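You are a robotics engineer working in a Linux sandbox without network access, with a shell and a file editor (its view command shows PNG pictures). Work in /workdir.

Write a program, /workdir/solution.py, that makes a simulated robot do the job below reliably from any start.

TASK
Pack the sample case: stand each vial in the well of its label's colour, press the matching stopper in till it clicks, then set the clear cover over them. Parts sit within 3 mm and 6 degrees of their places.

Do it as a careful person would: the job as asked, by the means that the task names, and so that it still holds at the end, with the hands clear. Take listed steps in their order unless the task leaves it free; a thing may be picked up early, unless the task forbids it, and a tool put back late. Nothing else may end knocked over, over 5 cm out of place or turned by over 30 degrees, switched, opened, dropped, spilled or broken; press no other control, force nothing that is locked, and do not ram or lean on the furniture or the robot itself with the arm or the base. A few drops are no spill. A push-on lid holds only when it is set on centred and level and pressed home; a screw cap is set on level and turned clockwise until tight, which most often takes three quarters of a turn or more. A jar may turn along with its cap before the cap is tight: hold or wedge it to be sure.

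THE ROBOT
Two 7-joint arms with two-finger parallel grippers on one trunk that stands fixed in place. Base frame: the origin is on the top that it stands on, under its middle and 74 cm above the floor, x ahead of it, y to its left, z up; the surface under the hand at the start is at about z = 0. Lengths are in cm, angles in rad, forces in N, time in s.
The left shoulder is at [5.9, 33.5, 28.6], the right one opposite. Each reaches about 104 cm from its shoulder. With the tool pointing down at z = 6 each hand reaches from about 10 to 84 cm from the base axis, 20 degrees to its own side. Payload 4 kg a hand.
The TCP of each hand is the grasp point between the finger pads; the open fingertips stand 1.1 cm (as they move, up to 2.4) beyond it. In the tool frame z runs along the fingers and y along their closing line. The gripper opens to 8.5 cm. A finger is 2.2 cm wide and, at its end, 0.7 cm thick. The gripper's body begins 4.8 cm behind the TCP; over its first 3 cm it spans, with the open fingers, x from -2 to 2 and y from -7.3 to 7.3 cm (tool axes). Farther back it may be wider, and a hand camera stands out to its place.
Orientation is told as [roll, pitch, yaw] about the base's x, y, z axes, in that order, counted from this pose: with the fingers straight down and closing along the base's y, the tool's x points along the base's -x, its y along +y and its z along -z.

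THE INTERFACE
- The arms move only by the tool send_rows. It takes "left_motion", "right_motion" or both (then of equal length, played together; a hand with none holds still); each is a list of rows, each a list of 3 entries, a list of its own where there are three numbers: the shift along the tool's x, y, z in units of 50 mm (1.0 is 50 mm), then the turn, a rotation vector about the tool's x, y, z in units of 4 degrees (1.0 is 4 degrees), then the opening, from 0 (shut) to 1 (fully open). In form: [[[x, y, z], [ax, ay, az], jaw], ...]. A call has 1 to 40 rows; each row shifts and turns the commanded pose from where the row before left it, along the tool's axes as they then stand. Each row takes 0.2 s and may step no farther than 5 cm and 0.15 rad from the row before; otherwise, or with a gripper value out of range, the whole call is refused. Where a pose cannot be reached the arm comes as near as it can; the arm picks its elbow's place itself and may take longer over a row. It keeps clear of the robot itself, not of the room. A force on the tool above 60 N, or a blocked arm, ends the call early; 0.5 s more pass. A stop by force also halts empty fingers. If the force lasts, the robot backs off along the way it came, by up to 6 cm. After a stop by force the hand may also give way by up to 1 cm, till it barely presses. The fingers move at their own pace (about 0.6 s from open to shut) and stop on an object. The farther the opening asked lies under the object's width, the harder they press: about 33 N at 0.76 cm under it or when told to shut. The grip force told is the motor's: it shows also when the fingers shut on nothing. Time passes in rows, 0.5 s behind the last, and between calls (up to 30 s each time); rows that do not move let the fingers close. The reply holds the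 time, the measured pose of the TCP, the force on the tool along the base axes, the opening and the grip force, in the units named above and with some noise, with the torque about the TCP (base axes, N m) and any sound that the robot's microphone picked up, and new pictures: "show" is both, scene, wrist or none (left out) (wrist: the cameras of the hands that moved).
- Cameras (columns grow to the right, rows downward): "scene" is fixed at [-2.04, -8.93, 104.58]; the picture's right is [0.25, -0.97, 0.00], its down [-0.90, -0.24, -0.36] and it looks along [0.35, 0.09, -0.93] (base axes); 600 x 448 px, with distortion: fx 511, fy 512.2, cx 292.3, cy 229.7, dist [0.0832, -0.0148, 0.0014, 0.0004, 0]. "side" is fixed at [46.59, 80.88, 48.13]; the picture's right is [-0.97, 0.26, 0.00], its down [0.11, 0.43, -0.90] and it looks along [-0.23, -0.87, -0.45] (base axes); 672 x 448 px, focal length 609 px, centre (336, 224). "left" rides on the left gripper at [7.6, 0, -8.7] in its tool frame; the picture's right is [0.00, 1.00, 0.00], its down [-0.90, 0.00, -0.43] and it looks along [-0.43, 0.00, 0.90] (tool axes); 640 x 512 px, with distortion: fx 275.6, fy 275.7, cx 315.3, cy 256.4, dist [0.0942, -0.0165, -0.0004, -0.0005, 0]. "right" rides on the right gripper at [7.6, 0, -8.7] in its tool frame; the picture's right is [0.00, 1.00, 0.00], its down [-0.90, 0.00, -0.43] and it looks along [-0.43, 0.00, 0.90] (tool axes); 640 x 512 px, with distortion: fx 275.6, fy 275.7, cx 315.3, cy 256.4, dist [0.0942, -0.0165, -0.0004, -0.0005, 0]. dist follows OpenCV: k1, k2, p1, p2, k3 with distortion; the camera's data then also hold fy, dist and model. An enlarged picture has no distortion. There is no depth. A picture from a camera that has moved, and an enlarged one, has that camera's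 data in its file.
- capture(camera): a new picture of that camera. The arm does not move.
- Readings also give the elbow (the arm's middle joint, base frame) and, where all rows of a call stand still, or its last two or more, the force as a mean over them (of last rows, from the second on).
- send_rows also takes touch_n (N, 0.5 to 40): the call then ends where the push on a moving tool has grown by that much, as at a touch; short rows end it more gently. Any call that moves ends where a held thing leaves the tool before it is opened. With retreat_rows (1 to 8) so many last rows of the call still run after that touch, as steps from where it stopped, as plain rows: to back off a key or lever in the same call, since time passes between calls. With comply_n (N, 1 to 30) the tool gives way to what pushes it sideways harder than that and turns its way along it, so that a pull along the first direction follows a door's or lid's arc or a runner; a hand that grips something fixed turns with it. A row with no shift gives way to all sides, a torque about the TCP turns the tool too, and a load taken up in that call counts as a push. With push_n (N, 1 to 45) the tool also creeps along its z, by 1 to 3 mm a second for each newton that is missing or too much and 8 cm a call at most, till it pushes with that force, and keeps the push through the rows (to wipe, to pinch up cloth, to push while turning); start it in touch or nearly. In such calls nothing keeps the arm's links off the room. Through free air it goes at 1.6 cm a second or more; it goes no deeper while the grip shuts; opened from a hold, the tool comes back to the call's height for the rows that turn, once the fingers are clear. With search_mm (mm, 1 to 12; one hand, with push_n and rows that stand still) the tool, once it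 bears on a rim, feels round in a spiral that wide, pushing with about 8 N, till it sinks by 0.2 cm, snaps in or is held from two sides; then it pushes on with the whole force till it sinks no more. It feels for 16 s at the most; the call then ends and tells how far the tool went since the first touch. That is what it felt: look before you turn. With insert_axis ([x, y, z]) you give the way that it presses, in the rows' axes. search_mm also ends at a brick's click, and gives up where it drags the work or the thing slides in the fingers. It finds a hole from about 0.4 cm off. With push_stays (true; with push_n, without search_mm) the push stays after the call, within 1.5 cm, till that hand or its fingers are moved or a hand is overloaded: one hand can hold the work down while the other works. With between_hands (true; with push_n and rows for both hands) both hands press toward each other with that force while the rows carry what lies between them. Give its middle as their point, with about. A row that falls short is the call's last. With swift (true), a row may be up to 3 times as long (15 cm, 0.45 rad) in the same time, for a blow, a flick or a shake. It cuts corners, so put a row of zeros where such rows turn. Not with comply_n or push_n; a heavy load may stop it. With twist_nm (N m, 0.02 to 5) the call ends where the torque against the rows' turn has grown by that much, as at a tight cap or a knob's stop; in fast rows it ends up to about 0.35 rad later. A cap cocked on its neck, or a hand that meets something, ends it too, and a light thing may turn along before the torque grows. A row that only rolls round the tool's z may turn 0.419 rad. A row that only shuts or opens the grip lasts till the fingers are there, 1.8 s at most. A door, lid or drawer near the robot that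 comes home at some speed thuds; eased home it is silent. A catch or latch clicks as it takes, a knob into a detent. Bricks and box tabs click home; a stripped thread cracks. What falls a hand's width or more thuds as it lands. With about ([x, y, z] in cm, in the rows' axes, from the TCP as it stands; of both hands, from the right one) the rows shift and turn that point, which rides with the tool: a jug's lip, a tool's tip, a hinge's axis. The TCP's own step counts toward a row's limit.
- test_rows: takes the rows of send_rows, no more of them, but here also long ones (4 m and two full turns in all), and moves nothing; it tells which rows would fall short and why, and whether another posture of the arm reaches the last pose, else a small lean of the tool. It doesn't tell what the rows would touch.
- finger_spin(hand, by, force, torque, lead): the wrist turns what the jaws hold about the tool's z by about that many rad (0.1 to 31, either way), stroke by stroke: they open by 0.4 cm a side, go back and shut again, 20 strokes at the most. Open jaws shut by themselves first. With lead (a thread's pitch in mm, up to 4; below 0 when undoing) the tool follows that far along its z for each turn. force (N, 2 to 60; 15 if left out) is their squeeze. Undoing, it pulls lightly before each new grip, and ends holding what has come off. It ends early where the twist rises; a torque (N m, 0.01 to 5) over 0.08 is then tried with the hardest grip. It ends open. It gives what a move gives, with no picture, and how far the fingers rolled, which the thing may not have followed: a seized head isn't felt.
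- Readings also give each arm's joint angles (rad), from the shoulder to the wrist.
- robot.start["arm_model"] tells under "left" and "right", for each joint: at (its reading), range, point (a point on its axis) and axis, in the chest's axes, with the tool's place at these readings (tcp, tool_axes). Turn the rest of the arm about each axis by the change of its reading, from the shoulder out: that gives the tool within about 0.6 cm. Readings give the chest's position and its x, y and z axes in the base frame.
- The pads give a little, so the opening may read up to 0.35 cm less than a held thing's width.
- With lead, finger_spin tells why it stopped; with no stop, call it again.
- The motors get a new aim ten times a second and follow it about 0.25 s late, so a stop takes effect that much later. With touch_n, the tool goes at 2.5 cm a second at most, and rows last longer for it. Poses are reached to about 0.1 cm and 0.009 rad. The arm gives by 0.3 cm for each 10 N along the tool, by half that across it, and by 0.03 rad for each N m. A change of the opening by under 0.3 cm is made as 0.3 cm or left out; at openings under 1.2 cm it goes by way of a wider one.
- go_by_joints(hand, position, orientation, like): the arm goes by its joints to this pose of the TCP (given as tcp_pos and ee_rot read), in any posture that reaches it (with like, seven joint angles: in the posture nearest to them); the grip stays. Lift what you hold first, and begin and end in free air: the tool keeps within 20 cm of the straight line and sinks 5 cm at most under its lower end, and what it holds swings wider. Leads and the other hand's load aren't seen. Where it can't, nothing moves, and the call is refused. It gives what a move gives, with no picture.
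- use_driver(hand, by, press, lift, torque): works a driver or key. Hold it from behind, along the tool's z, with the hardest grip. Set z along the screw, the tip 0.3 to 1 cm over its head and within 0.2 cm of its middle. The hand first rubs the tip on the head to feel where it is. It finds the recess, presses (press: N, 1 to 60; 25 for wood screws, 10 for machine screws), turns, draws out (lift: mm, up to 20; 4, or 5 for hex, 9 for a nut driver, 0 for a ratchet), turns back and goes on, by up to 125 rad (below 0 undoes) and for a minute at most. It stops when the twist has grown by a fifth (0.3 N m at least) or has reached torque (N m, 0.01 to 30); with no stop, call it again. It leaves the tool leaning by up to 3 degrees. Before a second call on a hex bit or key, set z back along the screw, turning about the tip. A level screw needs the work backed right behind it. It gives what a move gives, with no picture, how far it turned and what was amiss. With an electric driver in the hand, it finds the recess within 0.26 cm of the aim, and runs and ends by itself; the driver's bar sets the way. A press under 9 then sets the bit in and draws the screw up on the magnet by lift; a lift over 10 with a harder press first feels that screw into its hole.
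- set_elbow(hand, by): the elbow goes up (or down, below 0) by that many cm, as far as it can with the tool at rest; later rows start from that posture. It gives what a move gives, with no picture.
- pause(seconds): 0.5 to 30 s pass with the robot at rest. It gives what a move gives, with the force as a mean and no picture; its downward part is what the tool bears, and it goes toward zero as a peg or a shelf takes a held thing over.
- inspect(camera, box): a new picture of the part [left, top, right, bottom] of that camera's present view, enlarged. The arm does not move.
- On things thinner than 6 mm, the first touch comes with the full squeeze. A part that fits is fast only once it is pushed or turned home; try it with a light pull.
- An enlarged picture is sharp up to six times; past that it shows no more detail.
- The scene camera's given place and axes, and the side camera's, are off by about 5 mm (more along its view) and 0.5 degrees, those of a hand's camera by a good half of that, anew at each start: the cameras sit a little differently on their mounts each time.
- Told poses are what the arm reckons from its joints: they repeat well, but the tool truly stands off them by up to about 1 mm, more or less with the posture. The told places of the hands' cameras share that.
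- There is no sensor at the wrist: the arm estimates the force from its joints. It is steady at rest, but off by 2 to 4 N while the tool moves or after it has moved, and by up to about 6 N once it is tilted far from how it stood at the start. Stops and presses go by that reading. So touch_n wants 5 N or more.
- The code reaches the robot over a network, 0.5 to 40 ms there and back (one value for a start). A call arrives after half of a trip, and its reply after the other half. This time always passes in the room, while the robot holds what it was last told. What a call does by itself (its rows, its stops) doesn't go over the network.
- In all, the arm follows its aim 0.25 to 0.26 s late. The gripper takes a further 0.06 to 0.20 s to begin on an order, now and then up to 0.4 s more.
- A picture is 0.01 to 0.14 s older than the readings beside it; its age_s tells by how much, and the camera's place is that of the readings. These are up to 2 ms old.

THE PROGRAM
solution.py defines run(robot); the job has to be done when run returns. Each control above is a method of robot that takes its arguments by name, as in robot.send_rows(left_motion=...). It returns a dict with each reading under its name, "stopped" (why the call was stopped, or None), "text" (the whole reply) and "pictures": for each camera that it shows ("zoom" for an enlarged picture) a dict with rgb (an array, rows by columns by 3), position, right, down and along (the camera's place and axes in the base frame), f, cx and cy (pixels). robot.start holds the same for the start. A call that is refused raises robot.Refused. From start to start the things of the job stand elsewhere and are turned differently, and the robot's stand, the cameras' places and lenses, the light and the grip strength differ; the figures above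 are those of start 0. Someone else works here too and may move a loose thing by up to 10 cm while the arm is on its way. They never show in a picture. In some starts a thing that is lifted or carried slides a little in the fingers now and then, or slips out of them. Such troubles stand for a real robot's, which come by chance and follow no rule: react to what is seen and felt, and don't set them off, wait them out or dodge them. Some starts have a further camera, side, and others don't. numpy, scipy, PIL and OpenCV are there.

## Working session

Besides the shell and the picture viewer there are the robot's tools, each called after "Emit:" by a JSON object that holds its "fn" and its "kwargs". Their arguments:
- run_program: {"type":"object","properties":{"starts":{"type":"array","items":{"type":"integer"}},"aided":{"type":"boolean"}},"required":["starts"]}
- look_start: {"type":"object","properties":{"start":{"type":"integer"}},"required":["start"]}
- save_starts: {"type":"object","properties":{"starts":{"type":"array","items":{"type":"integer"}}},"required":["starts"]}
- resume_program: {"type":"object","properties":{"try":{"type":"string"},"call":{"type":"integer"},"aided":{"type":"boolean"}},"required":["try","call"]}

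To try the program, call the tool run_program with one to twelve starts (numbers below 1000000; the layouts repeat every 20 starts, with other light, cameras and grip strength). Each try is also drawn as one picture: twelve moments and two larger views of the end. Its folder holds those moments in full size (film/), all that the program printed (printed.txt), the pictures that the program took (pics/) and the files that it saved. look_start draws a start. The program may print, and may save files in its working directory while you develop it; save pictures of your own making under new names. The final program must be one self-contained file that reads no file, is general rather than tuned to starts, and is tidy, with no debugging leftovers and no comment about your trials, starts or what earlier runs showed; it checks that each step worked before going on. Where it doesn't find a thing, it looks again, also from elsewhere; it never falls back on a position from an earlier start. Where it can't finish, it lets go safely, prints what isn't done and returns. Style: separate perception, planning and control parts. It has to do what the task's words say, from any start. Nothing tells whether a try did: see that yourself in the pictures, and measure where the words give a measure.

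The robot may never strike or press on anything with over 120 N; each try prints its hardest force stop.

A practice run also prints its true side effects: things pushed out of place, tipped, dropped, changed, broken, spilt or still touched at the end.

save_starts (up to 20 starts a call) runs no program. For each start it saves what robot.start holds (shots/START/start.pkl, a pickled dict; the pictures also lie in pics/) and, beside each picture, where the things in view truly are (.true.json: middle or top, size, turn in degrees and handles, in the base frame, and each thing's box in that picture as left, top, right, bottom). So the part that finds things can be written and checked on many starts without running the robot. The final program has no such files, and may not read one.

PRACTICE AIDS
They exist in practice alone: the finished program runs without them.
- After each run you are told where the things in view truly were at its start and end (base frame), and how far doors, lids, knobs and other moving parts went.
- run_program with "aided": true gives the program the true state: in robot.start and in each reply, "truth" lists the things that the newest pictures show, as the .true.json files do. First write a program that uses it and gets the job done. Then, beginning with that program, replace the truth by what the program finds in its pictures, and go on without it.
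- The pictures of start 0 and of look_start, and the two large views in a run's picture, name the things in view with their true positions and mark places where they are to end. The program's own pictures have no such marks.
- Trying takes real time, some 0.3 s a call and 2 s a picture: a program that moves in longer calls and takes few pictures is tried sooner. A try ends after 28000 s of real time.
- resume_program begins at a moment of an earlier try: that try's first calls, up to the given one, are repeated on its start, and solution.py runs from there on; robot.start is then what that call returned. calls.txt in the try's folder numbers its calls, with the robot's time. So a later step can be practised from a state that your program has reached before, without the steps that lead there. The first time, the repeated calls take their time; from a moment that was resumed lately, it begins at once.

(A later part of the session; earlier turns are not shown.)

```bash
cd /workdir; cat dev/parts/00_head.py dev/parts/50_task.py
```

```text
"""Pack the sample case: vials into their wells, stoppers pressed in, the cover on top.

Lengths are in cm, angles in rad, forces in N, all in the robot's base frame unless told otherwise.
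The file has five parts: geometry, perception, planning, control and the task itself.
"""
from collections import Counter
from contextlib import suppress
from copy import copy
from dataclasses import dataclass
from functools import lru_cache, partial
from itertools import chain, islice, product

import cv2
import numpy as np
from scipy import ndimage
from scipy.optimize import least_squares, linear_sum_assignment
from scipy.spatial.transform import Rotation

# ======================================================================================
# Geometry: frames, solids, and the measures of the parts and of the robot
# ======================================================================================

UP = np.array([0.0, 0.0, 1.0])
TOOL_DOWN = np.diag([-1.0, 1.0, -1.0])

TRAY_FLOOR = 0.4
CASE_SIZE = (20.0, 10.4, 3.2)
CASE_LEDGE = 1.2                       # height of the wells' floors and of the cover's seat
WELLS = np.array([[x, y] for x in (6.9, 2.3, -2.3, -6.9) for y in (2.3, -2.3)])
RING_RADII = (1.35, 2.0)
VIAL_RADIUS, VIAL_HEIGHT = 1.2, 5.5
LABEL = (2.43, 5.0)                    # lower and upper edge, above the vial's foot
PLUG_RADIUS, PLUG_HEIGHT = 1.0, 0.8
HEAD_RADIUS, TOP_RADIUS, STOPPER_HEIGHT = 1.3, 1.185, 2.0
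COVER_SIZE = (19.8, 10.2, 7.25)
COVER_WALL = 0.25
KNOB_RADIUS, KNOB_TOP = 1.1, 9.2
HEIGHTS = {"vial": VIAL_HEIGHT, "stopper": STOPPER_HEIGHT, "cover": KNOB_TOP}
GRIP_HEIGHTS = {"vial": 4.0, "stopper": 1.4, "cover": 8.4}      # where the pads take a part, above its foot
GRIP_WIDTHS = {"vial": 2 * VIAL_RADIUS, "stopper": 2 * HEAD_RADIUS, "cover": 2 * KNOB_RADIUS}

FULL_OPENING = 8.5
WORK_OPENING = 3.6                     # to reach round a part and to let go of it
FINGERTIP = 2.4                        # beyond the TCP, at the small openings used here
LINKS = np.array([42.1, 31.4])         # upper arm and forearm
LINK_RADIUS = 4.6
WRIST = 31.0                           # behind the TCP
CAMERA_SEAT = np.array([7.6, 0.0, -8.7])


def wrap(angle, period=2 * np.pi):
    return (angle + period / 2) % period - period / 2


def unit(vectors):
    return vectors / np.maximum(np.linalg.norm(vectors, axis=-1, keepdims=True), 1e-9)


def heading(yaw):
    return np.array([np.cos(yaw), np.sin(yaw), 0.0])


def turned(yaw, tilt=0.0):
    """Axes that are tilted about y, then turned about the vertical."""
    return Rotation.from_euler("xyz", [0.0, tilt, yaw]).as_matrix()


class Frame:
    """An origin p and axes R (as columns)."""

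    def __init__(self, p, R=None):
        self.p = np.array(p, float)
        self.R = np.eye(3) if R is None else R

    def __matmul__(self, other):
        return Frame(self.place(other.p), self.R @ other.R)

    def inverse(self):
        return Frame(-self.p @ self.R, self.R.T)

    def place(self, points):
        return np.asarray(points) @ self.R.T + self.p

    def local(self, points):
        return (np.asarray(points) - self.p) @ self.R

    @property
    def axis(self):
        return self.R[:, 2]

    @property
    def yaw(self):
        return np.arctan2(-self.R[0, 1], self.R[1, 1])


def along(axis, foot=(0, 0, 0)):
    """A frame with this z axis."""
    return Frame(foot, turned(np.arctan2(axis[1], axis[0]), np.arctan2(np.hypot(axis[0], axis[1]), axis[2])))


class Solid:
    """A box, or with round set the cylinder inside it, between two corners given in a frame."""

    def __init__(self, frame, low, high, round=False):
        self.frame = frame @ Frame((np.array(low) + high) / 2)
        self.half = np.abs(np.array(high) - low) / 2
        self.round = round

    def distance(self, points):
        local = np.abs(self.frame.local(points))
        if self.round:
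            out = np.stack([np.hypot(local[..., 0], local[..., 1]), local[..., 2]], -1) - self.half[1:]
        else:
            out = local - self.half
        return np.linalg.norm(np.maximum(out, 0), axis=-1) + np.minimum(out.max(-1), 0)

    def skin(self, spacing):
        """Points on the surface, no farther apart than spacing."""
        steps = [np.linspace(-1, 1, int(np.ceil(2 * half / spacing)) + 1) for half in self.half]
        points = np.stack(np.meshgrid(*steps), -1).reshape(-1, 3)
        points = points[np.abs(points).max(1) == 1]
        if self.round:
            points[:, :2] = unit(points[:, :2]) * np.abs(points[:, :2]).max(1, keepdims=True)
        return self.frame.place(points * self.half)


def cylinder(frame, radius, low, high):
    return Solid(frame, (-radius, -radius, low), (radius, radius, high), round=True)


def block(frame, size):
    return Solid(frame, (-size[0] / 2, -size[1] / 2, 0), (size[0] / 2, size[1] / 2, size[2]))


def part_solids(kind, frame):
    """The bulk of a part whose frame lies in the middle of its underside."""
    if kind == "vial":
        return [cylinder(frame, VIAL_RADIUS, 0, VIAL_HEIGHT)]
    if kind == "stopper":
        return [cylinder(frame, HEAD_RADIUS, PLUG_HEIGHT, STOPPER_HEIGHT),
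                cylinder(frame, PLUG_RADIUS, 0, PLUG_HEIGHT)]
    if kind == "cover":
        return [block(frame, COVER_SIZE), cylinder(frame, KNOB_RADIUS, COVER_SIZE[2], KNOB_TOP)]
    return [block(frame, CASE_SIZE)]


def finger_solids(tool, opening):
    """Pads, their backs and the links that carry them."""
    solids = []
    for side in (1, -1):
        inner = side * opening / 2
        solids += [Solid(tool, (-1.1, inner, -1.4), (1.1, inner + side * 0.7, FINGERTIP)),
                   Solid(tool, (-0.7, inner + side * 0.7, -1.6), (0.7, inner + side * 1.45, 1.8)),
                   Solid(tool, (-1.5, inner, -3.4), (1.5, inner + side * 3.3, -1.5)),
                   Solid(tool, (-1.9, inner, -5.3), (1.9, side * (5.1 + opening / 4), -3.2)),
                   Solid(tool, (-1.9, 0, -10.0), (1.9, side * 7.0, -4.7))]
    return solids


def housing_solids(tool):
    """The hand behind the fingers: body, plug, camera and wrist."""
    return [cylinder(tool, 3.8, -10.0, -4.7), cylinder(tool, 4.0, -WRIST, -10.0),
            Solid(tool, (-5.3, -2.5, -12.0), (-3.0, 2.5, -8.0)),
            Solid(tool, (3.0, -1.9, -11.5), (9.9, 1.9, -7.9)),
            Solid(tool, (3.5, -4.6, -17.0), (8.0, 4.6, -13.0))]


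def stand_solids(shoulders):
    """The arms' bases, with the margin that the robot keeps from them, and the scene camera's pole."""
    origin = Frame((0, 0, 0))
    bases = [cylinder(Frame((*xy, 0)), 5.4, 0, 34) for xy in shoulders]
    return bases + [cylinder(origin, 5.2, 0, 9), Solid(origin, (-10.5, -3.8, 7), (7.0, 3.8, 11)),
                    cylinder(Frame((0, 0, 10), turned(0.0, -0.27)), 2.4, 0, 60)]


# ======================================================================================
# The task: find everything, then pack the vials, the stoppers and the cover
# ======================================================================================

HOME_SIDES = {"vial": "left", "stopper": "right", "cover": "right"}
TWISTS = (3.1, 1.5, 4.7)                                         # for looks at one place from three sides
FETCH_HOVERS = {"vial": 7.0, "stopper": 9.0, "cover": 4.5}       # above the grasp, for a first look
SEAT_HOVERS = {"vial": 6.3, "stopper": 2.4, "cover": 7.6}        # above the seat, for the last look
SEATED = 0.45                                                    # a part that stops higher than this is not in


def attempt(step, tries=3):
    """Carry out a step, starting it afresh after a setback."""
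    for _ in range(tries - 1):
        try:
            return step()
        except Setback as setback:
            print(f"Trying again: {setback}.")
    return step()


class Scout:
    """Moves the cameras about and keeps the scene up to date."""

    def __init__(self, rig, scene, pilot):
        self.rig, self.scene, self.pilot = rig, scene, pilot
        self.lookouts = {arm: lookouts(arm.reach) for arm in rig.arms.values()}
        self.slants = {arm: np.float32([slants_in(scene.behind_stand(arm.foresee(pose))) for pose in poses])
                       for arm, poses in self.lookouts.items()}

    def explore(self):
        self.scene.move_case(self.find_case())
        for side in ("right", "left"):
            arm = self.rig.arms[side]
            views = attempt(lambda: self.calibrate(arm))
            kinds = [kind for kind in KINDS if HOME_SIDES[kind] == side]
            self.survey(kinds, [arm] * 14, self.home(arm), 18.0, views, WALL_GAP)

    def home(self, arm):
        """The middle of the parts on this arm's side of the case."""
        return self.scene.case.p + (0.0, 28.0 * arm.sign, 0.0)

    def find_case(self):
        """Find the case roughly, in the scene camera or else from the hands."""
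        def views():
            yield View(self.rig.robot.start["pictures"]["scene"]), 70
            for arm in self.rig.arms.values():
                self.pilot.park(arm)
            yield View(self.rig.robot.capture(camera="scene")["pictures"]["scene"]), 70
            for arm, twist in product(self.rig.arms.values(), TWISTS):
                yield self.pilot.look_at(arm, np.array([32.0, 0.0]), twist, 34), 40

        for view, reach in views():
            case, match = search_case(view, reach)
            if match > 0.6:
                return case
        raise Setback("the case was not found")

    def calibrate(self, arm):
        """Learn the hand camera's mount and its white, and the wells' colours, from three looks at the case."""
        scene = self.scene
        twists = sorted((1.1, 2.6, 4.1) if arm.sign > 0 else (5.2, 3.7, 2.2), reverse=arm.twist > np.pi)
        views = [self.pilot.look_at(arm, scene.case.p, twist, height) for twist, height in zip(twists, (24, 30, 24))]
        cases = [search_case(view, 30, scene.case.yaw)[0] for view in views]
        scene.move_case(cases[-1])
        mount, case = calibrate(views, cases)
        for view in views:
            view.camera = view.camera @ mount
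        white, wells = read_rings(views, case)
        print("calibration", arm.side, mount.p.round(2), case.p.round(2), round(case.yaw, 3), [round(float(view.match(*case_outline(case))), 2) for view in views], white, wells and list(map(int, wells.values())))  # dev
        if min(view.match(*case_outline(case)) for view in views) < 0.6 or wells is None:
            raise Setback("the views of the case disagree")
        arm.mount, arm.white, scene.wells = mount, white, wells
        note(arm.side, mount.p, mount.R, white)  # dev
        scene.move_case(case)
        for view in views:
            view.white = white
        return views

    def sweep(self, arms, focus, spread, views=(), leads=list):
        """Yields these views, then one for each arm listed, from where most shows that is unseen round focus."""
        search = Search(focus, spread)

        def more_views():
            for arm in arms:
                order = np.argsort(-search.gains(self.slants[arm], leads()))
                with suppress(Setback):
                    yield self.pilot.look_from(arm, (self.lookouts[arm][index] for index in order))
                    print("  look", arm.side, arm.tool.p.round(), round(arm.twist, 1), round(tilt_of(arm.tool), 2), len(leads()))  # dev

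        for view in chain(views, more_views()):
            search.note(view)
            self.scene.bare |= np.isfinite(slants_in(view)[:, 0]) & view.is_bare(TABLE * (1, 1, 0), 3.8)
            yield view

    def survey(self, kinds, arms, focus, spread, views=(), wall_gap=0.0):
        """Look about for standing parts till all of these kinds are found."""
        scene = self.scene
        survey = Survey([kind for kind in KINDS if scene.unfound(kind)])
        for view in self.sweep(arms, focus, spread, views, partial(survey.leads, kinds)):
            survey.add(view.without(scene.case_solids()))
            for finding in survey.findings([(part.kind, part.frame) for part in scene.loose]):
                scene.add(Part(*finding), wall_gap)
                p = scene.loose[-1]; print("found", p.kind, p.frame.p.round(2), round(p.frame.yaw, 3), p.evidence and [(COLOURS[i], round(float(p.misfits[i]), 1)) for i in p.misfits.argsort()[:2]])  # dev
            if not any(map(scene.unfound, kinds)):
                return
            survey.keep_to([kind for kind in survey.kinds if scene.unfound(kind)])

    def look_for_room(self):
        """Learn where the table is bare, now that parts have been taken off it."""
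        left, right = self.rig.arms.values()
        list(self.sweep([left] * 4 + [right] * 2, self.scene.case.p + (12.0, 15.0, 0.0), 20.0))

    def arm_for(self, kind, place):
        home = self.rig.arms[HOME_SIDES[kind]]
        return home if place[1] * home.sign > -15 else self.rig.other(home)

    def seek(self, kind, near=None):
        """Look for one more part of this kind, in any posture: round a place, or else all over the table."""
        scene, home = self.scene, self.rig.arms[HOME_SIDES[kind]]
        if near is None:
            plan = [home] * 14 + [self.rig.other(home)] * 10, self.home(home), 35.0
        else:
            plan = [self.arm_for(kind, near)] * 7, near, 10.0
        if kind == "cover":
            return self.survey([kind], *plan)
        scene.forget_unnamed(kind)
        missing, examined = scene.unfound(kind), []
        for view in self.sweep(*plan):
            for middle, misfits in islice(self.strays(view, kind, missing, examined), 3):
                examined.append(middle)
                self.examine(kind, middle, misfits)
                if len(scene.unfound(kind)) < len(missing):
                    return

    def strays(self, view, kind, colours, examined):
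        """Yields the middle and the colour misfits of what may be a part of these colours that is not known yet."""
        for frame in search_bodies(view, kind, self.scene.floor):
            middle, misfits = frame.place(MIDDLES[kind] * UP), part_misfits(view, kind, frame)
            drum = frame.place(np.mean(DRUMS[kind][1:3]) * UP)
            known = any(in_line(view, drum, part.kind, part.frame) for part in self.scene.loose + self.scene.packed)
            if known or misfits is None or any(np.linalg.norm(middle - place) < 0.7 for place in examined):
                continue
            if min((misfits[COLOURS.index(colour)] for colour in colours), default=np.inf) < 2 * WRONG_COLOUR:
                print("  stray", middle.round(1), frame.axis.round(2), round(body_match(view, kind, frame), 2))  # dev
                yield middle, misfits

    def examine(self, kind, middle, misfits):
        """Look closely at a place from three sides, and add the part that is there."""
        arm, space, views = self.arm_for(kind, middle), self.scene.space(), []

        def telling(pose):
            eye = pose.place(CAMERA_SEAT)
            fresh = all(unit(eye - middle) @ unit(view.camera.p - middle) < 0.93 for view in views)
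< truncated lines 330-365 >
...rame(foot)

    def track_case(self, arm, view):
        """Update the case's place from a view, or from higher up if need be; tells how far it had moved."""
        scene, before = self.scene, self.scene.case

        def candidates():
            yield refine_case(view, before, scene.contents())
            yield search_case(view, 30, before.yaw, scene.contents())
            for twist in TWISTS:
                yield search_case(self.pilot.look_at(arm, before.p, twist, 32), 30, before.yaw, scene.contents())

        for case, match in candidates():
            print("  case", case.p.round(2), round(case.yaw, 4), round(float(match), 2))  # dev
            if match > 0.33:
                scene.move_case(case)
                return np.abs(well_centres(case) - well_centres(before)).max()
        raise Setback("the case was not found")

    def sees_seated(self, arm, part):
        """Whether the part shows in its seat, from where the hand is or from elsewhere."""
        def views():
            yield arm.look()
            for twist in TWISTS:
                yield self.pilot.look_at(arm, self.scene.case.p, twist, 26)

        for view in views():
            self.track_case(arm, view)
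            seat = self.scene.seat(part).p
            found = search_standing(view, part.kind, seat, 0.5, least=0.3)
            print("  seated", found and (round(found[0][0], 2), (found[0][1] - seat).round(2)))  # dev
            if found and np.linalg.norm(found[0][1] - seat) < 0.5:
                return True
        return False


class Packer:
    """Fetches the parts and seats them."""

    def __init__(self, robot):
        self.rig = Rig(robot)
        self.arms = list(self.rig.arms.values())
        self.scene = Scene([arm.reach.shoulder for arm in self.arms], [arm.tool.p for arm in self.arms])
        self.pilot = Pilot(self.rig, self.scene)
        self.scout = Scout(self.rig, self.scene, self.pilot)

    # ---------------------------------------------------------------------------------- fetching

    def ways_to_take(self, part):
        """The grasps (cost, arm, pose) on a part, the best first. The other side's arm is asked only if need be."""
        scene, home, ways = self.scene, self.rig.arms[HOME_SIDES[part.kind]], []
        for arm, surcharge in ((home, 0.0), (self.rig.other(home), 1.0)):
            if not ways or ways[0][0] > surcharge:
                ways = by_cost(ways + [(cost + surcharge + 2 * scene.times_tried(pose), arm, pose) for cost, pose
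                                       in rank_grasps(part, arm.reach, arm.twist, scene.space(but=part))])
        return ways

    def choose(self, kind):
        """The part to handle next and the ways to take it, or None.

        What has fallen is picked up soon, and what has landed on the case at once.
        """
        scene, choices = self.scene, []

        def delay(part):
            on_case = scene.floor(part.frame.p[None])[0] == CASE_SIZE[2]
            return 0.3 * scene.attempts[str(part)] - 4.5 * part.fallen - 10 * on_case

        for part in sorted(scene.due(kind), key=delay):
            if part not in scene.blocked and (ways := self.ways_to_take(part)):
                choices.append((ways[0][0] + delay(part), part, ways))
                if choices[-1][0] < 1.0:
                    break
        return by_cost(choices)[0][1:] if choices else None

    def cover_in_the_way(self, kind):
        """The cover and the ways to take it, if a part of this kind is hemmed in by it; else None."""
        scene = self.scene
        for cover in scene.named("cover"):
            gaps = [block(cover.frame, COVER_SIZE).distance(part.frame.p) for part in scene.due(kind)]
            if kind != "cover" and min(gaps, default=np.inf) < 6.0 and scene.attempts[str(cover)] < 3:
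                self.scout.look_for_room()
                if ways := self.ways_to_take(cover):
                    return cover, ways
        return None

    def approach(self, part, ways):
        """Bring a hand over the part; gives that arm and its grasp."""
        for arm in dict.fromkeys(arm for _, arm, _ in ways):
            arm.jaw = WORK_OPENING
            with suppress(NoWay):
                poses = [pose for _, hand, pose in ways if hand is arm]
                return arm, self.pilot.travel(arm, poses, FETCH_HOVERS[part.kind])
        self.scene.blocked.add(part)
        raise Setback(f"no hand gets to the {part}")

    def fetch(self, arm, part, grasp):
        """Take the part, looking at it from above and again from close by."""
        scene, views = self.scene, []
        scene.loose.remove(part)
        scene.blocked.clear()
        scene.grasps.append(grasp)
        arm.jaw = opening_for(part, grasp.yaw)
        for gap in (3.0 if part.fallen else HEIGHTS[part.kind] - GRIP_HEIGHTS[part.kind] + 1.7, 0.0):
            views.append(scene.behind_stand(arm.look()))
            yaw_before = part.frame.yaw
            self.scout.locate(part, views)
            turn = wrap(part.frame.yaw - yaw_before, np.pi) if part.kind == "cover" else 0.0
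            grasp = grasp_pose(part, grasp.yaw + turn, round(tilt_of(grasp), 3))
            if arm.lower(raised(grasp, gap)) > (0.75 if part.fallen else 0.3):
                raise Setback(f"the hand met something on the way down to the {part}")
        print("  grasp", arm.side, grasp.p.round(2), round(grasp.yaw, 2), round(tilt_of(grasp), 2), round(scene.space().clearance(grasp, hand_skin(WORK_OPENING)), 2), round(arm.tool.p[2] - grasp.p[2], 2))  # dev
        arm.set_jaw(0.0)
        if not (arm.holds_something if part.fallen else arm.grips(part.kind)):
            raise Setback(f"the fingers missed the {part}")
        arm.load, arm.grip = part, grip_between(arm.tool, part)
        if not part.fallen:
            self.measure_grip(arm)

    @staticmethod
    def measure_grip(arm, wide_view=None):
        """Update the grip from an enlarged view; with a wide view, look for a slide first."""
        kind, view = arm.load.kind, arm.look_at_fingers()
        fits = [refine_grip(view, arm.tool, kind, arm.grip)]
        if wide_view and fits[0][1] < 0.52:
            fits.append(refine_grip(view, arm.tool, kind, search_grip(wide_view, arm.tool, kind, arm.grip)))
        print("  grip", arm.opening, *[(np.append(g.place(GRIP_HEIGHTS[kind] * UP) - arm.grip.place(GRIP_HEIGHTS[kind] * UP), g.axis[0] - arm.grip.axis[0]).round(2), round(m, 2)) for g, m in fits])  # dev
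        grip, match = max(fits, key=lambda entry: entry[1])
        if match > 0.3:
            arm.grip = grip

    # ---------------------------------------------------------------------------------- seating

    def hover_over(self, arm, seat, height):
        ranked = rank_seatings(arm.load.kind, seat, arm.grip, self.scene.case, arm.reach, arm.twist, self.scene.space())
        return self.pilot.travel(arm, [pose for _, pose in ranked], height)

    def line_up(self, arm):
        """Bring the held part over its seat; gives the pose that seats it, as seen from there."""
        scene, part = self.scene, arm.load
        for _ in range(4):
            pose = self.hover_over(arm, scene.seat(part), SEAT_HOVERS[part.kind])
            if not arm.grips(part.kind):
                raise Setback(f"the {part} slipped out of the hand")
            view = arm.look()
            self.measure_grip(arm, view)
            if part.kind == "cover":
                before = arm.grip  # dev
                arm.grip = refine_cover_grip(view, arm.tool, arm.grip)
                print("  cover", round((before.inverse() @ arm.grip).yaw, 3))  # dev
            else:
                view = view.without(part_solids(part.kind, arm.tool @ arm.grip))
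            self.scout.track_case(arm, view)
            yaw = (pose @ arm.grip).yaw
            yaw += wrap(scene.case.yaw - yaw, np.pi) if part.kind == "cover" else 0.0
            pose = seating_pose(scene.seat(part), arm.grip, yaw)
            step = arm.tool.inverse() @ raised(pose, SEAT_HOVERS[part.kind])
            if np.linalg.norm(step.p) < 0.7 and Rotation.from_matrix(step.R).magnitude() < 0.08:
                return pose
        raise Setback(f"the {part} does not line up with its seat")

    def insert(self, arm):
        """Lower the held part into its seat, feeling for the way in if it lands on the rim."""
        part = arm.load
        for tries in range(4):
            pose = self.line_up(arm)
            height = arm.lower(raised(pose, -0.6)) - 0.6
            print("  touch", (arm.tool.p - pose.p).round(2), arm._reading("force"))  # dev
            rim = PLUG_HEIGHT if part.kind == "stopper" else CASE_SIZE[2] - CASE_LEDGE
            if SEATED < height < rim + SEATED and (tries > 0 or part.kind == "stopper"):
                part.clicked = arm.push(TOUCH, search_mm=4)
                height = arm.tool.p[2] - pose.p[2]
                print("  search", (arm.tool.p - pose.p).round(2), arm._reading("force"))  # dev
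            if not arm.grips(part.kind):
                raise Setback(f"the {part} slipped out of the hand")
            if abs(height) < SEATED + 0.1 * (height < 0):
                return
            arm.rise(SEAT_HOVERS[part.kind] - height)
        raise Setback(f"the {part} would not go in")

    def press(self, arm, part, forces):
        """Press ever harder till the part clicks."""
        for force in forces:
            if not part.clicked:
                part.clicked = arm.push(force)
                print("  push", force, arm.tool.p, arm._reading("force"))  # dev

    def press_from_above(self, arm, part):
        """Press a stopper that stands in its vial home with the shut fingertips; tells if they felt it there."""
        top = self.scene.seat(part).place((STOPPER_HEIGHT + 0.3) * UP)
        arm.set_jaw(0.0)
        ranked = rank_presses(top, arm.reach, arm.twist, self.scene.space())
        felt = arm.lower(raised(self.pilot.travel(arm, [pose for _, pose in ranked], 2.0), -1.1)) > 0.35
        if felt:
            self.press(arm, part, (26, 33, 40))
        if felt and not part.clicked:
            print(f"No click was heard from the {part}, though it was pressed hard.")
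        arm.rise(4.0)
        arm.release()
        return felt

    def seat(self, arm):
        """Set the held part into its seat and let go."""
        self.insert(arm)
        if arm.load.kind == "stopper":
            self.press(arm, arm.load, (20, 25))
        self.let_go(arm)

    def set_down(self, arm):
        """Put the held part on a free spot, as far upright as can be; failing that, where the hand is."""
        scene, part = self.scene, arm.load
        if part.kind == "cover":
            ranked = rank_cover_restings(part, arm.grip, scene, arm.reach, arm.twist)
            ranked.append((np.inf, part.frame @ arm.grip.inverse()))
        else:
            ranked = rank_restings(part, arm.grip, TABLE[scene.bare], arm.reach, arm.twist, scene.space())
        with suppress(NoWay):
            self.pilot.travel(arm, [pose for _, pose in ranked], CRUISE_FLOOR - 1.0)
        print("  rest", len(ranked))  # dev
        self.put_down(arm)

    def put_down(self, arm):
        """Lower the held part, if there is one, till it rests on something, and let go."""
        if arm.load is not None:
            underside = part_skin(arm.load.kind, arm.tool @ arm.grip)[:, 2].min()
            arm.lower(raised(arm.tool, -underside - 0.8))
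            print("  set down", arm.tool.p.round(1), round(arm.tool.yaw, 2), round(tilt_of(arm.tool), 2), round(part_skin(arm.load.kind, arm.tool @ arm.grip)[:, 2].min(), 2), (arm.tool @ arm.grip).axis.round(2))  # dev
            self.let_go(arm)

    @staticmethod
    def let_go(arm):
        arm.unload()
        arm.release()
        arm.rise(5.0)

    # ---------------------------------------------------------------------------------- checks and setbacks

    def is_packed(self, arm, part):
        """Whether a part that has left the hand is in its seat; a stopper is pressed home there if need be."""
        scene = self.scene
        if np.linalg.norm(part.frame.p - scene.seat(part).p) > 1.5:
            return False
        scene.packed.append(part)
        scene.move_case(scene.case)
        packed = attempt(lambda: self.scout.sees_seated(arm, part))
        if packed and part.kind == "stopper" and not part.clicked:
            packed = attempt(lambda: self.press_from_above(arm, part))
        if not packed:
            scene.packed.remove(part)
        return packed

    def clear_hands(self):
        """After a setback: empty hands, above all that stands about."""
        for arm in self.arms:
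            if arm.load is not None and arm.holds_something:
                self.set_down(arm)
            arm.unload()
            if arm.jaw == 0:
                arm.release()
            arm.rise(CRUISE_FLOOR + FINGERTIP - arm.tool.p[2])

    # ---------------------------------------------------------------------------------- the whole job

    def pack(self, kind):
        """Pack all parts of a kind that can be packed."""
        scene = self.scene
        while True:
            choice = self.choose(kind)
            if choice is None and scene.unfound(kind):
                self.scout.seek(kind)
                choice = self.choose(kind)
            choice = choice or self.cover_in_the_way(kind)
            if choice is None:
                return
            self.handle(*choice)

    def handle(self, part, ways):
        """Take a part and seat it, or only move it if it has fallen or is in the way; then see where it is."""
        scene, arm = self.scene, None
        print(part, self.rig.readings["clock"], round(ways[0][0], 2))  # dev
        scene.attempts[str(part)] += 1
        try:
            arm, grasp = self.approach(part, ways)
            self.fetch(arm, part, grasp)
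            (self.seat if scene.ready_for(part) and not part.fallen else self.set_down)(arm)
        except Setback as setback:
            print(f"Setback: {setback}.")
            attempt(self.clear_hands)
        if part not in scene.loose and not self.is_packed(arm, part):
            self.scout.seek(part.kind, near=part.frame.p)

    def finish(self):
        """Move the hands clear, and tell what is not done."""
        last_steps = [partial(step, arm) for step in (self.put_down, self.pilot.park) for arm in self.arms]
        for step in [self.clear_hands] + last_steps:
            with suppress(Setback):
                attempt(step)
        undone = [f"{colour} {kind}" for kind in KINDS for colour in self.scene.wanted(kind)]
        print(f"Not done: {', '.join(undone)}." if undone else "Done: the case is packed and covered.")


def run(robot):
    packer = Packer(robot)
    try:
        packer.scout.explore()
        for kind in KINDS:
            packer.pack(kind)
    except Setback as setback:
        print(f"Giving up: {setback}.")
    packer.finish()
```

```bash
cd /workdir; cat dev/parts/40_control.py; cat dev/x_slip.py; cat dev/stats.py
```

```text
# ======================================================================================
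# Control: the arms, their grippers and their cameras
# ======================================================================================

TOUCH = 8.0               # N: ends a guarded move
PARKINGS = ((42.0, 42.0, 28.0), (23.5, 47.0, 28.0))      # for the left hand; the right one's lie opposite
ELBOW_STRAY = 8.0         # from its highest place, before it is lifted


class Setback(Exception):
    """A step did not go as planned."""


class NoWay(Setback):
    """An arm cannot get to where it should, and has not set out."""


class Rig:
    """The robot and its latest readings."""

    def __init__(self, robot):
        self.robot = robot
        self.readings = robot.start
        self.arms = {side: Arm(self, side) for side in ("left", "right")}

    def move(self, control, **orders):
        try:
            self.readings = getattr(self.robot, control)(**orders)
        except self.robot.Refused as refusal:
            raise Setback(f"a move was refused ({refusal})") from refusal
        return self.readings

    def other(self, arm):
        return self.arms["right" if arm.side == "left" else "left"]


class Arm:
    """One arm. Every move starts from the measured pose, so that errors don't add up."""

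    def __init__(self, rig, side):
        self.rig, self.side = rig, side
        self.sign = 1 if side == "left" else -1
        start = rig.robot.start
        self.reach = Reach(np.add(start["arm_model"][side]["point"][0], start["chest position"]) * (1, 1, 0)
                           + start["chest position"][2] * UP)
        self.jaw = self.opening
        self.mount = Frame((0, 0, 0))
        self.white = None
        self.parking = None
        self.load, self.grip = None, None
        self.first_view = View(start["pictures"][side]).without(finger_solids(self.tool, FULL_OPENING))
        self.camera_seat = self.tool.inverse() @ self.first_view.camera

    def _reading(self, name):
        return self.rig.readings[f"{self.side}_{name}"]

    @property
    def tool(self):
        axes = Rotation.from_euler("xyz", self._reading("ee_rot")).as_matrix() @ TOOL_DOWN
        return Frame(self._reading("tcp_pos"), axes)

    @property
    def opening(self):
        return self._reading("opening")

    @property
    def twist(self):
        return self.reach.polar(self.tool, np.pi - self.sign * self._reading("joint angles")[6])[3]

    @property
    def plain_posture(self):
        return self.reach.posture(self.tool) * (-self.sign, 1, 1, 1, self.sign, 1, self.sign)

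    @property
    def wound_up(self):
        """Whether the joints have drifted far from the plain posture, as they do when the hand twists."""
        return np.abs(self._reading("joint angles") - self.plain_posture).max() > 0.55

    @property
    def holds_something(self):
        return self.jaw == 0 and self.opening > 1.5

    def grips(self, kind):
        """Whether the fingers have shut on the width of a standing part."""
        return -0.4 < self.opening - GRIP_WIDTHS[kind] < 0.25

    def solids(self):
        """The hand and the upper arm."""
        upper_arm = along(self._reading("elbow") - self.reach.shoulder, self.reach.shoulder)
        hand = finger_solids(self.tool, self.opening) + housing_solids(self.tool)
        return hand + [cylinder(upper_arm, LINK_RADIUS, 0, LINKS[0])]

    def skin(self):
        """Points on the hand and its load, in the tool's frame."""
        hand = hand_skin(round(max(self.opening, self.jaw), 1))
        return hand if self.load is None else np.concatenate([hand, part_skin(self.load.kind, self.grip)])

    def _rows(self, path):
        rows, jaw = [], float(np.clip(self.jaw / FULL_OPENING, 0, 1))
        for before, after in zip([self.tool] + path, path):
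            step = before.inverse() @ after
            turn = Rotation.from_matrix(step.R).as_rotvec(degrees=True)
            rows.append([(step.p / 5).tolist(), (turn / 4).tolist(), jaw])
        return rows

    def _send(self, rows, **options):
        self.parking = None
        return self.rig.move("send_rows", **{f"{self.side}_motion": rows}, **options)

    def can_follow(self, path):
        sparse = [path[i] for i in np.unique(np.linspace(0, len(path) - 1, 40).round().astype(int))]
        try:
            reply = self.rig.robot.test_rows(**{f"{self.side}_motion": self._rows(sparse)})
        except self.rig.robot.Refused:
            return False
        return not any("fall short" in key for key in reply)

    def follow(self, path):
        """Move through free air. The last step is kept short, so that the arm arrives exactly."""
        before, goal = ([self.tool] + path)[-2:]
        near = straight(goal, before, 0.3)[0] if np.linalg.norm(goal.p - before.p) > 0.4 else goal
        path = path[:-1] + [near, goal, goal]
        rows = self._rows(path)
        for stage in self.reach.stages(self.tool, path):
            if self._send(rows[stage])["stopped"]:
                raise Setback(f"the {self.side} arm was stopped on its way")
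            self.lift_elbow()
        if np.linalg.norm(self.tool.p - goal.p) > 2.0:
            raise Setback(f"the {self.side} arm fell short")

    def rise(self, by):
        if by > 0.2:
            self.follow(straight(self.tool, raised(self.tool, by), 2.0))

    def lift_elbow(self):
        """Bring the elbow back toward its highest place, if it has strayed from there."""
        if np.linalg.norm(self._reading("elbow") - self.reach.elbow(self.tool)) > ELBOW_STRAY:
            print("  elbow", self.side, self._reading("joint angles"), self._reading("elbow"), self.tool.p)  # dev
            with suppress(Setback):
                self.rig.move("set_elbow", hand=self.side, by=30)
            print("     ->", self.side, self._reading("joint angles"), self._reading("elbow"), self.tool.p)  # dev

    def unwind(self):
        """Go by the joints to the plain posture for the tool's pose."""
        print("  unwind", self.side, self._reading("joint angles"), self.plain_posture.round(2), self.tool.p)  # dev
        with suppress(Setback):
            self.rig.move("go_by_joints", hand=self.side, position=self._reading("tcp_pos"),
                          orientation=self._reading("ee_rot"), like=self.plain_posture.tolist())
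        print("     ->", self.side, self._reading("joint angles"), self._reading("elbow"), self.tool.p)  # dev

    def lower(self, goal):
        """Line up above the goal, then go straight down to it or to a touch. Tells how far above it the hand ends."""
        above = raised(goal, max(self.tool.p[2] - goal.p[2] - 0.3, 0.0))
        rows = self._rows(straight(self.tool, above, 0.5) + straight(above, goal, 0.5))
        for first in range(0, len(rows), 40):
            if self._send(rows[first:first + 40], touch_n=TOUCH)["stopped"]:
                break
        return self.tool.p[2] - goal.p[2]

    def set_jaw(self, opening):
        self.jaw = opening
        self._send(self._rows([self.tool] * 3))

    def release(self):
        self.set_jaw(max(WORK_OPENING, self.opening + 0.9))

    def push(self, force, search_mm=None):
        """Press straight down with this force; with search_mm, feel round for the way in first. Tells of a click."""
        options = {"search_mm": search_mm} if search_mm else {}
        if abs(tilt_of(self.tool)) > 0.05:
            options["insert_axis"] = (-UP @ self.tool.R).tolist()
        heard = str(self._send(self._rows([self.tool] * 5), push_n=force, **options).get("heard"))
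        return "snap" in heard or "click" in heard

    def unload(self):
        """Note that the part leaves the hand, and where."""
        if self.load is not None:
            self.load.frame = self.tool @ self.grip
        self.load = None

    def _view(self, picture, scale=1.0):
        view = View(picture, scale)
        view.camera = view.camera @ self.mount
        if self.white is not None:
            view.white = self.white
        return view

    def foresee(self, pose):
        """A view that tells what would be in sight from a pose."""
        view = copy(self.first_view)
        view.camera = pose @ self.camera_seat
        return view

    def look(self):
        """A view from the hand's camera, with both hands blanked."""
        view = self._view(self.rig.robot.capture(camera=self.side)["pictures"][self.side])
        return view.without(finger_solids(self.tool, self.opening) + self.rig.other(self).solids())

    def look_closely(self, point):
        """An enlarged view of a point, shrunk again to lessen the grain."""
        middle = np.clip(self.foresee(self.tool).project(point), (76, 61), (563, 450)).round()
        box = [int(edge) for edge in np.tile(middle, 2) + (-75, -60, 75, 60)]
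        reply = self.rig.robot.inspect(camera=self.side, box=box)
        return self._view(reply["pictures"]["zoom"], 0.42).without(finger_solids(self.tool, self.opening))

    def look_at_fingers(self):
        """An enlarged view of what lies between the fingers."""
        reply = self.rig.robot.inspect(camera=self.side, box=[225, 215, 405, 359])
        return self._view(reply["pictures"]["zoom"]).without(finger_solids(self.tool, self.opening + 0.1), 1)


class Pilot:
    """Takes the hands from place to place, one at a time and clear of all that is known."""

    def __init__(self, rig, scene):
        self.rig, self.scene = rig, scene

    def travel(self, arm, poses, hover=0.0):
        """Go to the first of the poses that the arm can get to, or to this height above it; gives that pose.

        The other hand is parked first, and parked elsewhere if there is no way past it.
        """
        other, poses = self.rig.other(arm), list(poses)
        first, second = sorted(PARKINGS, key=lambda spot: spot != other.parking)
        with suppress(NoWay):
            self.park(other, first)
            return self._travel(arm, poses, hover)
        self.park(other, second)
        return self._travel(arm, poses, hover)

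    def park(self, arm, parking=PARKINGS[0]):
        if arm.parking != parking:
            spot = np.multiply(parking, (1, arm.sign, 1))
            twists = sorted((np.pi, np.pi + 0.9, np.pi - 0.9), key=lambda twist: abs(twist - arm.twist))
            self._travel(arm, [tool_frame(spot, arm.reach.bearing(spot) + twist) for twist in twists], 0.0)
            arm.parking = parking

    def _travel(self, arm, poses, hover):
        space = self.scene.space(further=self.rig.other(arm).solids())
        self._unwind(arm, space)
        skin = arm.skin()
        clear = (pose for pose in poses if space.clearance(raised(pose, hover), skin) > 0.05)
        for pose in islice(clear, 12):
            goal = raised(pose, hover)
            for path in islice(arm.reach.routes(arm.tool, arm.twist, goal, skin, space), 2):
                if arm.can_follow(path + straight(goal, pose)):
                    arm.follow(path)
                    return pose
        raise NoWay(f"the {arm.side} arm found no way")

    @staticmethod
    def _unwind(arm, space):
        """Let an arm that is wound up take its plain posture, if its hand is empty and has room to sway."""
        climb = max(17.0 - arm.tool.p[2], 0.0)
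        if arm.wound_up and arm.load is None and space.clearance(raised(arm.tool, climb), arm.skin()) > 2.5:
            arm.rise(climb)
            arm.unwind()

    def look_from(self, arm, poses, closely_at=None):
        if arm.load is None:
            arm.jaw = FULL_OPENING
        self.travel(arm, poses)
        return self.scene.behind_stand(arm.look() if closely_at is None else arm.look_closely(closely_at))

    def look_at(self, arm, target, twist, height):
        return self.look_from(arm, viewpoints(arm.reach, target, twist, height))



# ---- practice only: let go of some parts in mid-carry, to try the recovery
_follow = Arm.follow
_plan = {}
DROPS = {"vial": 1, "stopper": 2, "cover": 0.7}
def _dropping(self, path):
    if not _plan:
        rng = _plan["rng"] = np.random.default_rng(int(abs(self.rig.robot.start['left_tcp_pos'][0] * 1000)) + SEED)
        _plan["left"] = [f"{c} {k}" for k in ("vial", "stopper") for c in rng.choice(COLOURS[:4] + COLOURS[5:6] + COLOURS[7:], DROPS[k], replace=False)]
        _plan["left"] += ["clear cover"] * int(rng.random() < DROPS["cover"])
    if self.load is None or self.load.fallen or str(self.load) not in _plan["left"] or len(path) < 9:
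        return _follow(self, path)
    _plan["left"].remove(str(self.load))
    k = int(_plan["rng"].integers(3, max(4, min(int(len(path) * 0.75), 19))))
    rows = self._rows(path[:k + 2])
    for row in rows[k:]: row[2] = 0.5
    self._send(rows); print("DROP", self.load, self.tool.p)
    self.set_jaw(0.0)
    raise Setback(f"the {self.side} arm was stopped on its way (practice drop of {self.load})")
Arm.follow = _dropping
MOVE_COVER = lambda case: False
_choose = Packer.choose
def _choosing(self, kind):
    sc = self.scene
    if kind == "stopper" and len(sc.packed) == 14 and not sc.attempts["clear cover"] and MOVE_COVER(sc.case.p):
        self.scout.look_for_room(); cover = sc.named("cover")[0]; print("practice: moving the cover")
        return cover, self.ways_to_take(cover)
    return _choose(self, kind)
Packer.choose = _choosing
import sys,glob,re,os
sys.path.insert(0,'/workdir/dev')
import numpy as np
num=lambda s:[float(x) for x in re.findall(r'-?\d+\.?\d*',s)]
for d in sorted(glob.glob(f'/workdir/runs/{sys.argv[1]}*')):
    L=open(d+'/log.txt').read().splitlines(); cur=''; tou=[]; out=[]; push=[]; seated=[]; case=[]; loc=[]
    for l in L:
        m=re.match(r'\[(\d+)\] (.*)',l)
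        if not m: out.append(l); continue
        n,s=m.groups(); w=s.split()
        if re.match(r'\w+ (vial|stopper|cover) \d',s): cur=' '.join(w[:2])
        elif w[0]=='touch':
            v=num(s); tou.append(v[2])
            if abs(v[2])>.3: out.append(f'[{n}] {cur} {s.strip()[:40]}')
        elif w[0]=='search': out.append(f'[{n}] {cur} {s.strip()[:40]}')
        elif w[0]=='push': push.append(int(w[1]))
        elif w[0]=='seated': v=num(s); seated.append(v[0] if v else 0)
        elif w[0]=='case': case.append(num(s)[-1])
        elif w[0]=='locate': loc.append(num(s)[3])
        elif w[0]=='grip':
            parts=re.findall(r'array\(\[(.*?)\]\), ([-\d.]+)\)',s)
            if len(parts)>1 or max(abs(np.array(num(parts[0][0]))*(1,1,1,4)))>.25: out.append(f'[{n}] {cur} grip '+' | '.join(re.sub(r'\s+','',a)+' '+b for a,b in parts))
        elif w[0]=='stopped:' and 'it sank' not in s: out.append(f'[{n}] {cur} {s.strip()[:150]}')
        elif w[0]=='heard:' and w[1]!='snap': out.append(f'[{n}] {cur} {s.strip()[:100]}')
        elif w[0] in('Setback:','Trying','Giving','No','Not','REFUSED'): out.append(f'[{n}] {s[:150]}')
    print(os.path.basename(d),'pushes',{f:push.count(f) for f in sorted(set(push))},'min seated',min(seated+[1]),'case',min(case+[1]),'locate',min(loc+[1]),'elbow',sum('elbow' in l for l in L))
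    for o in out[:int(sys.argv[2]) if sys.argv[2:] else 14]: print('    ',o)
```

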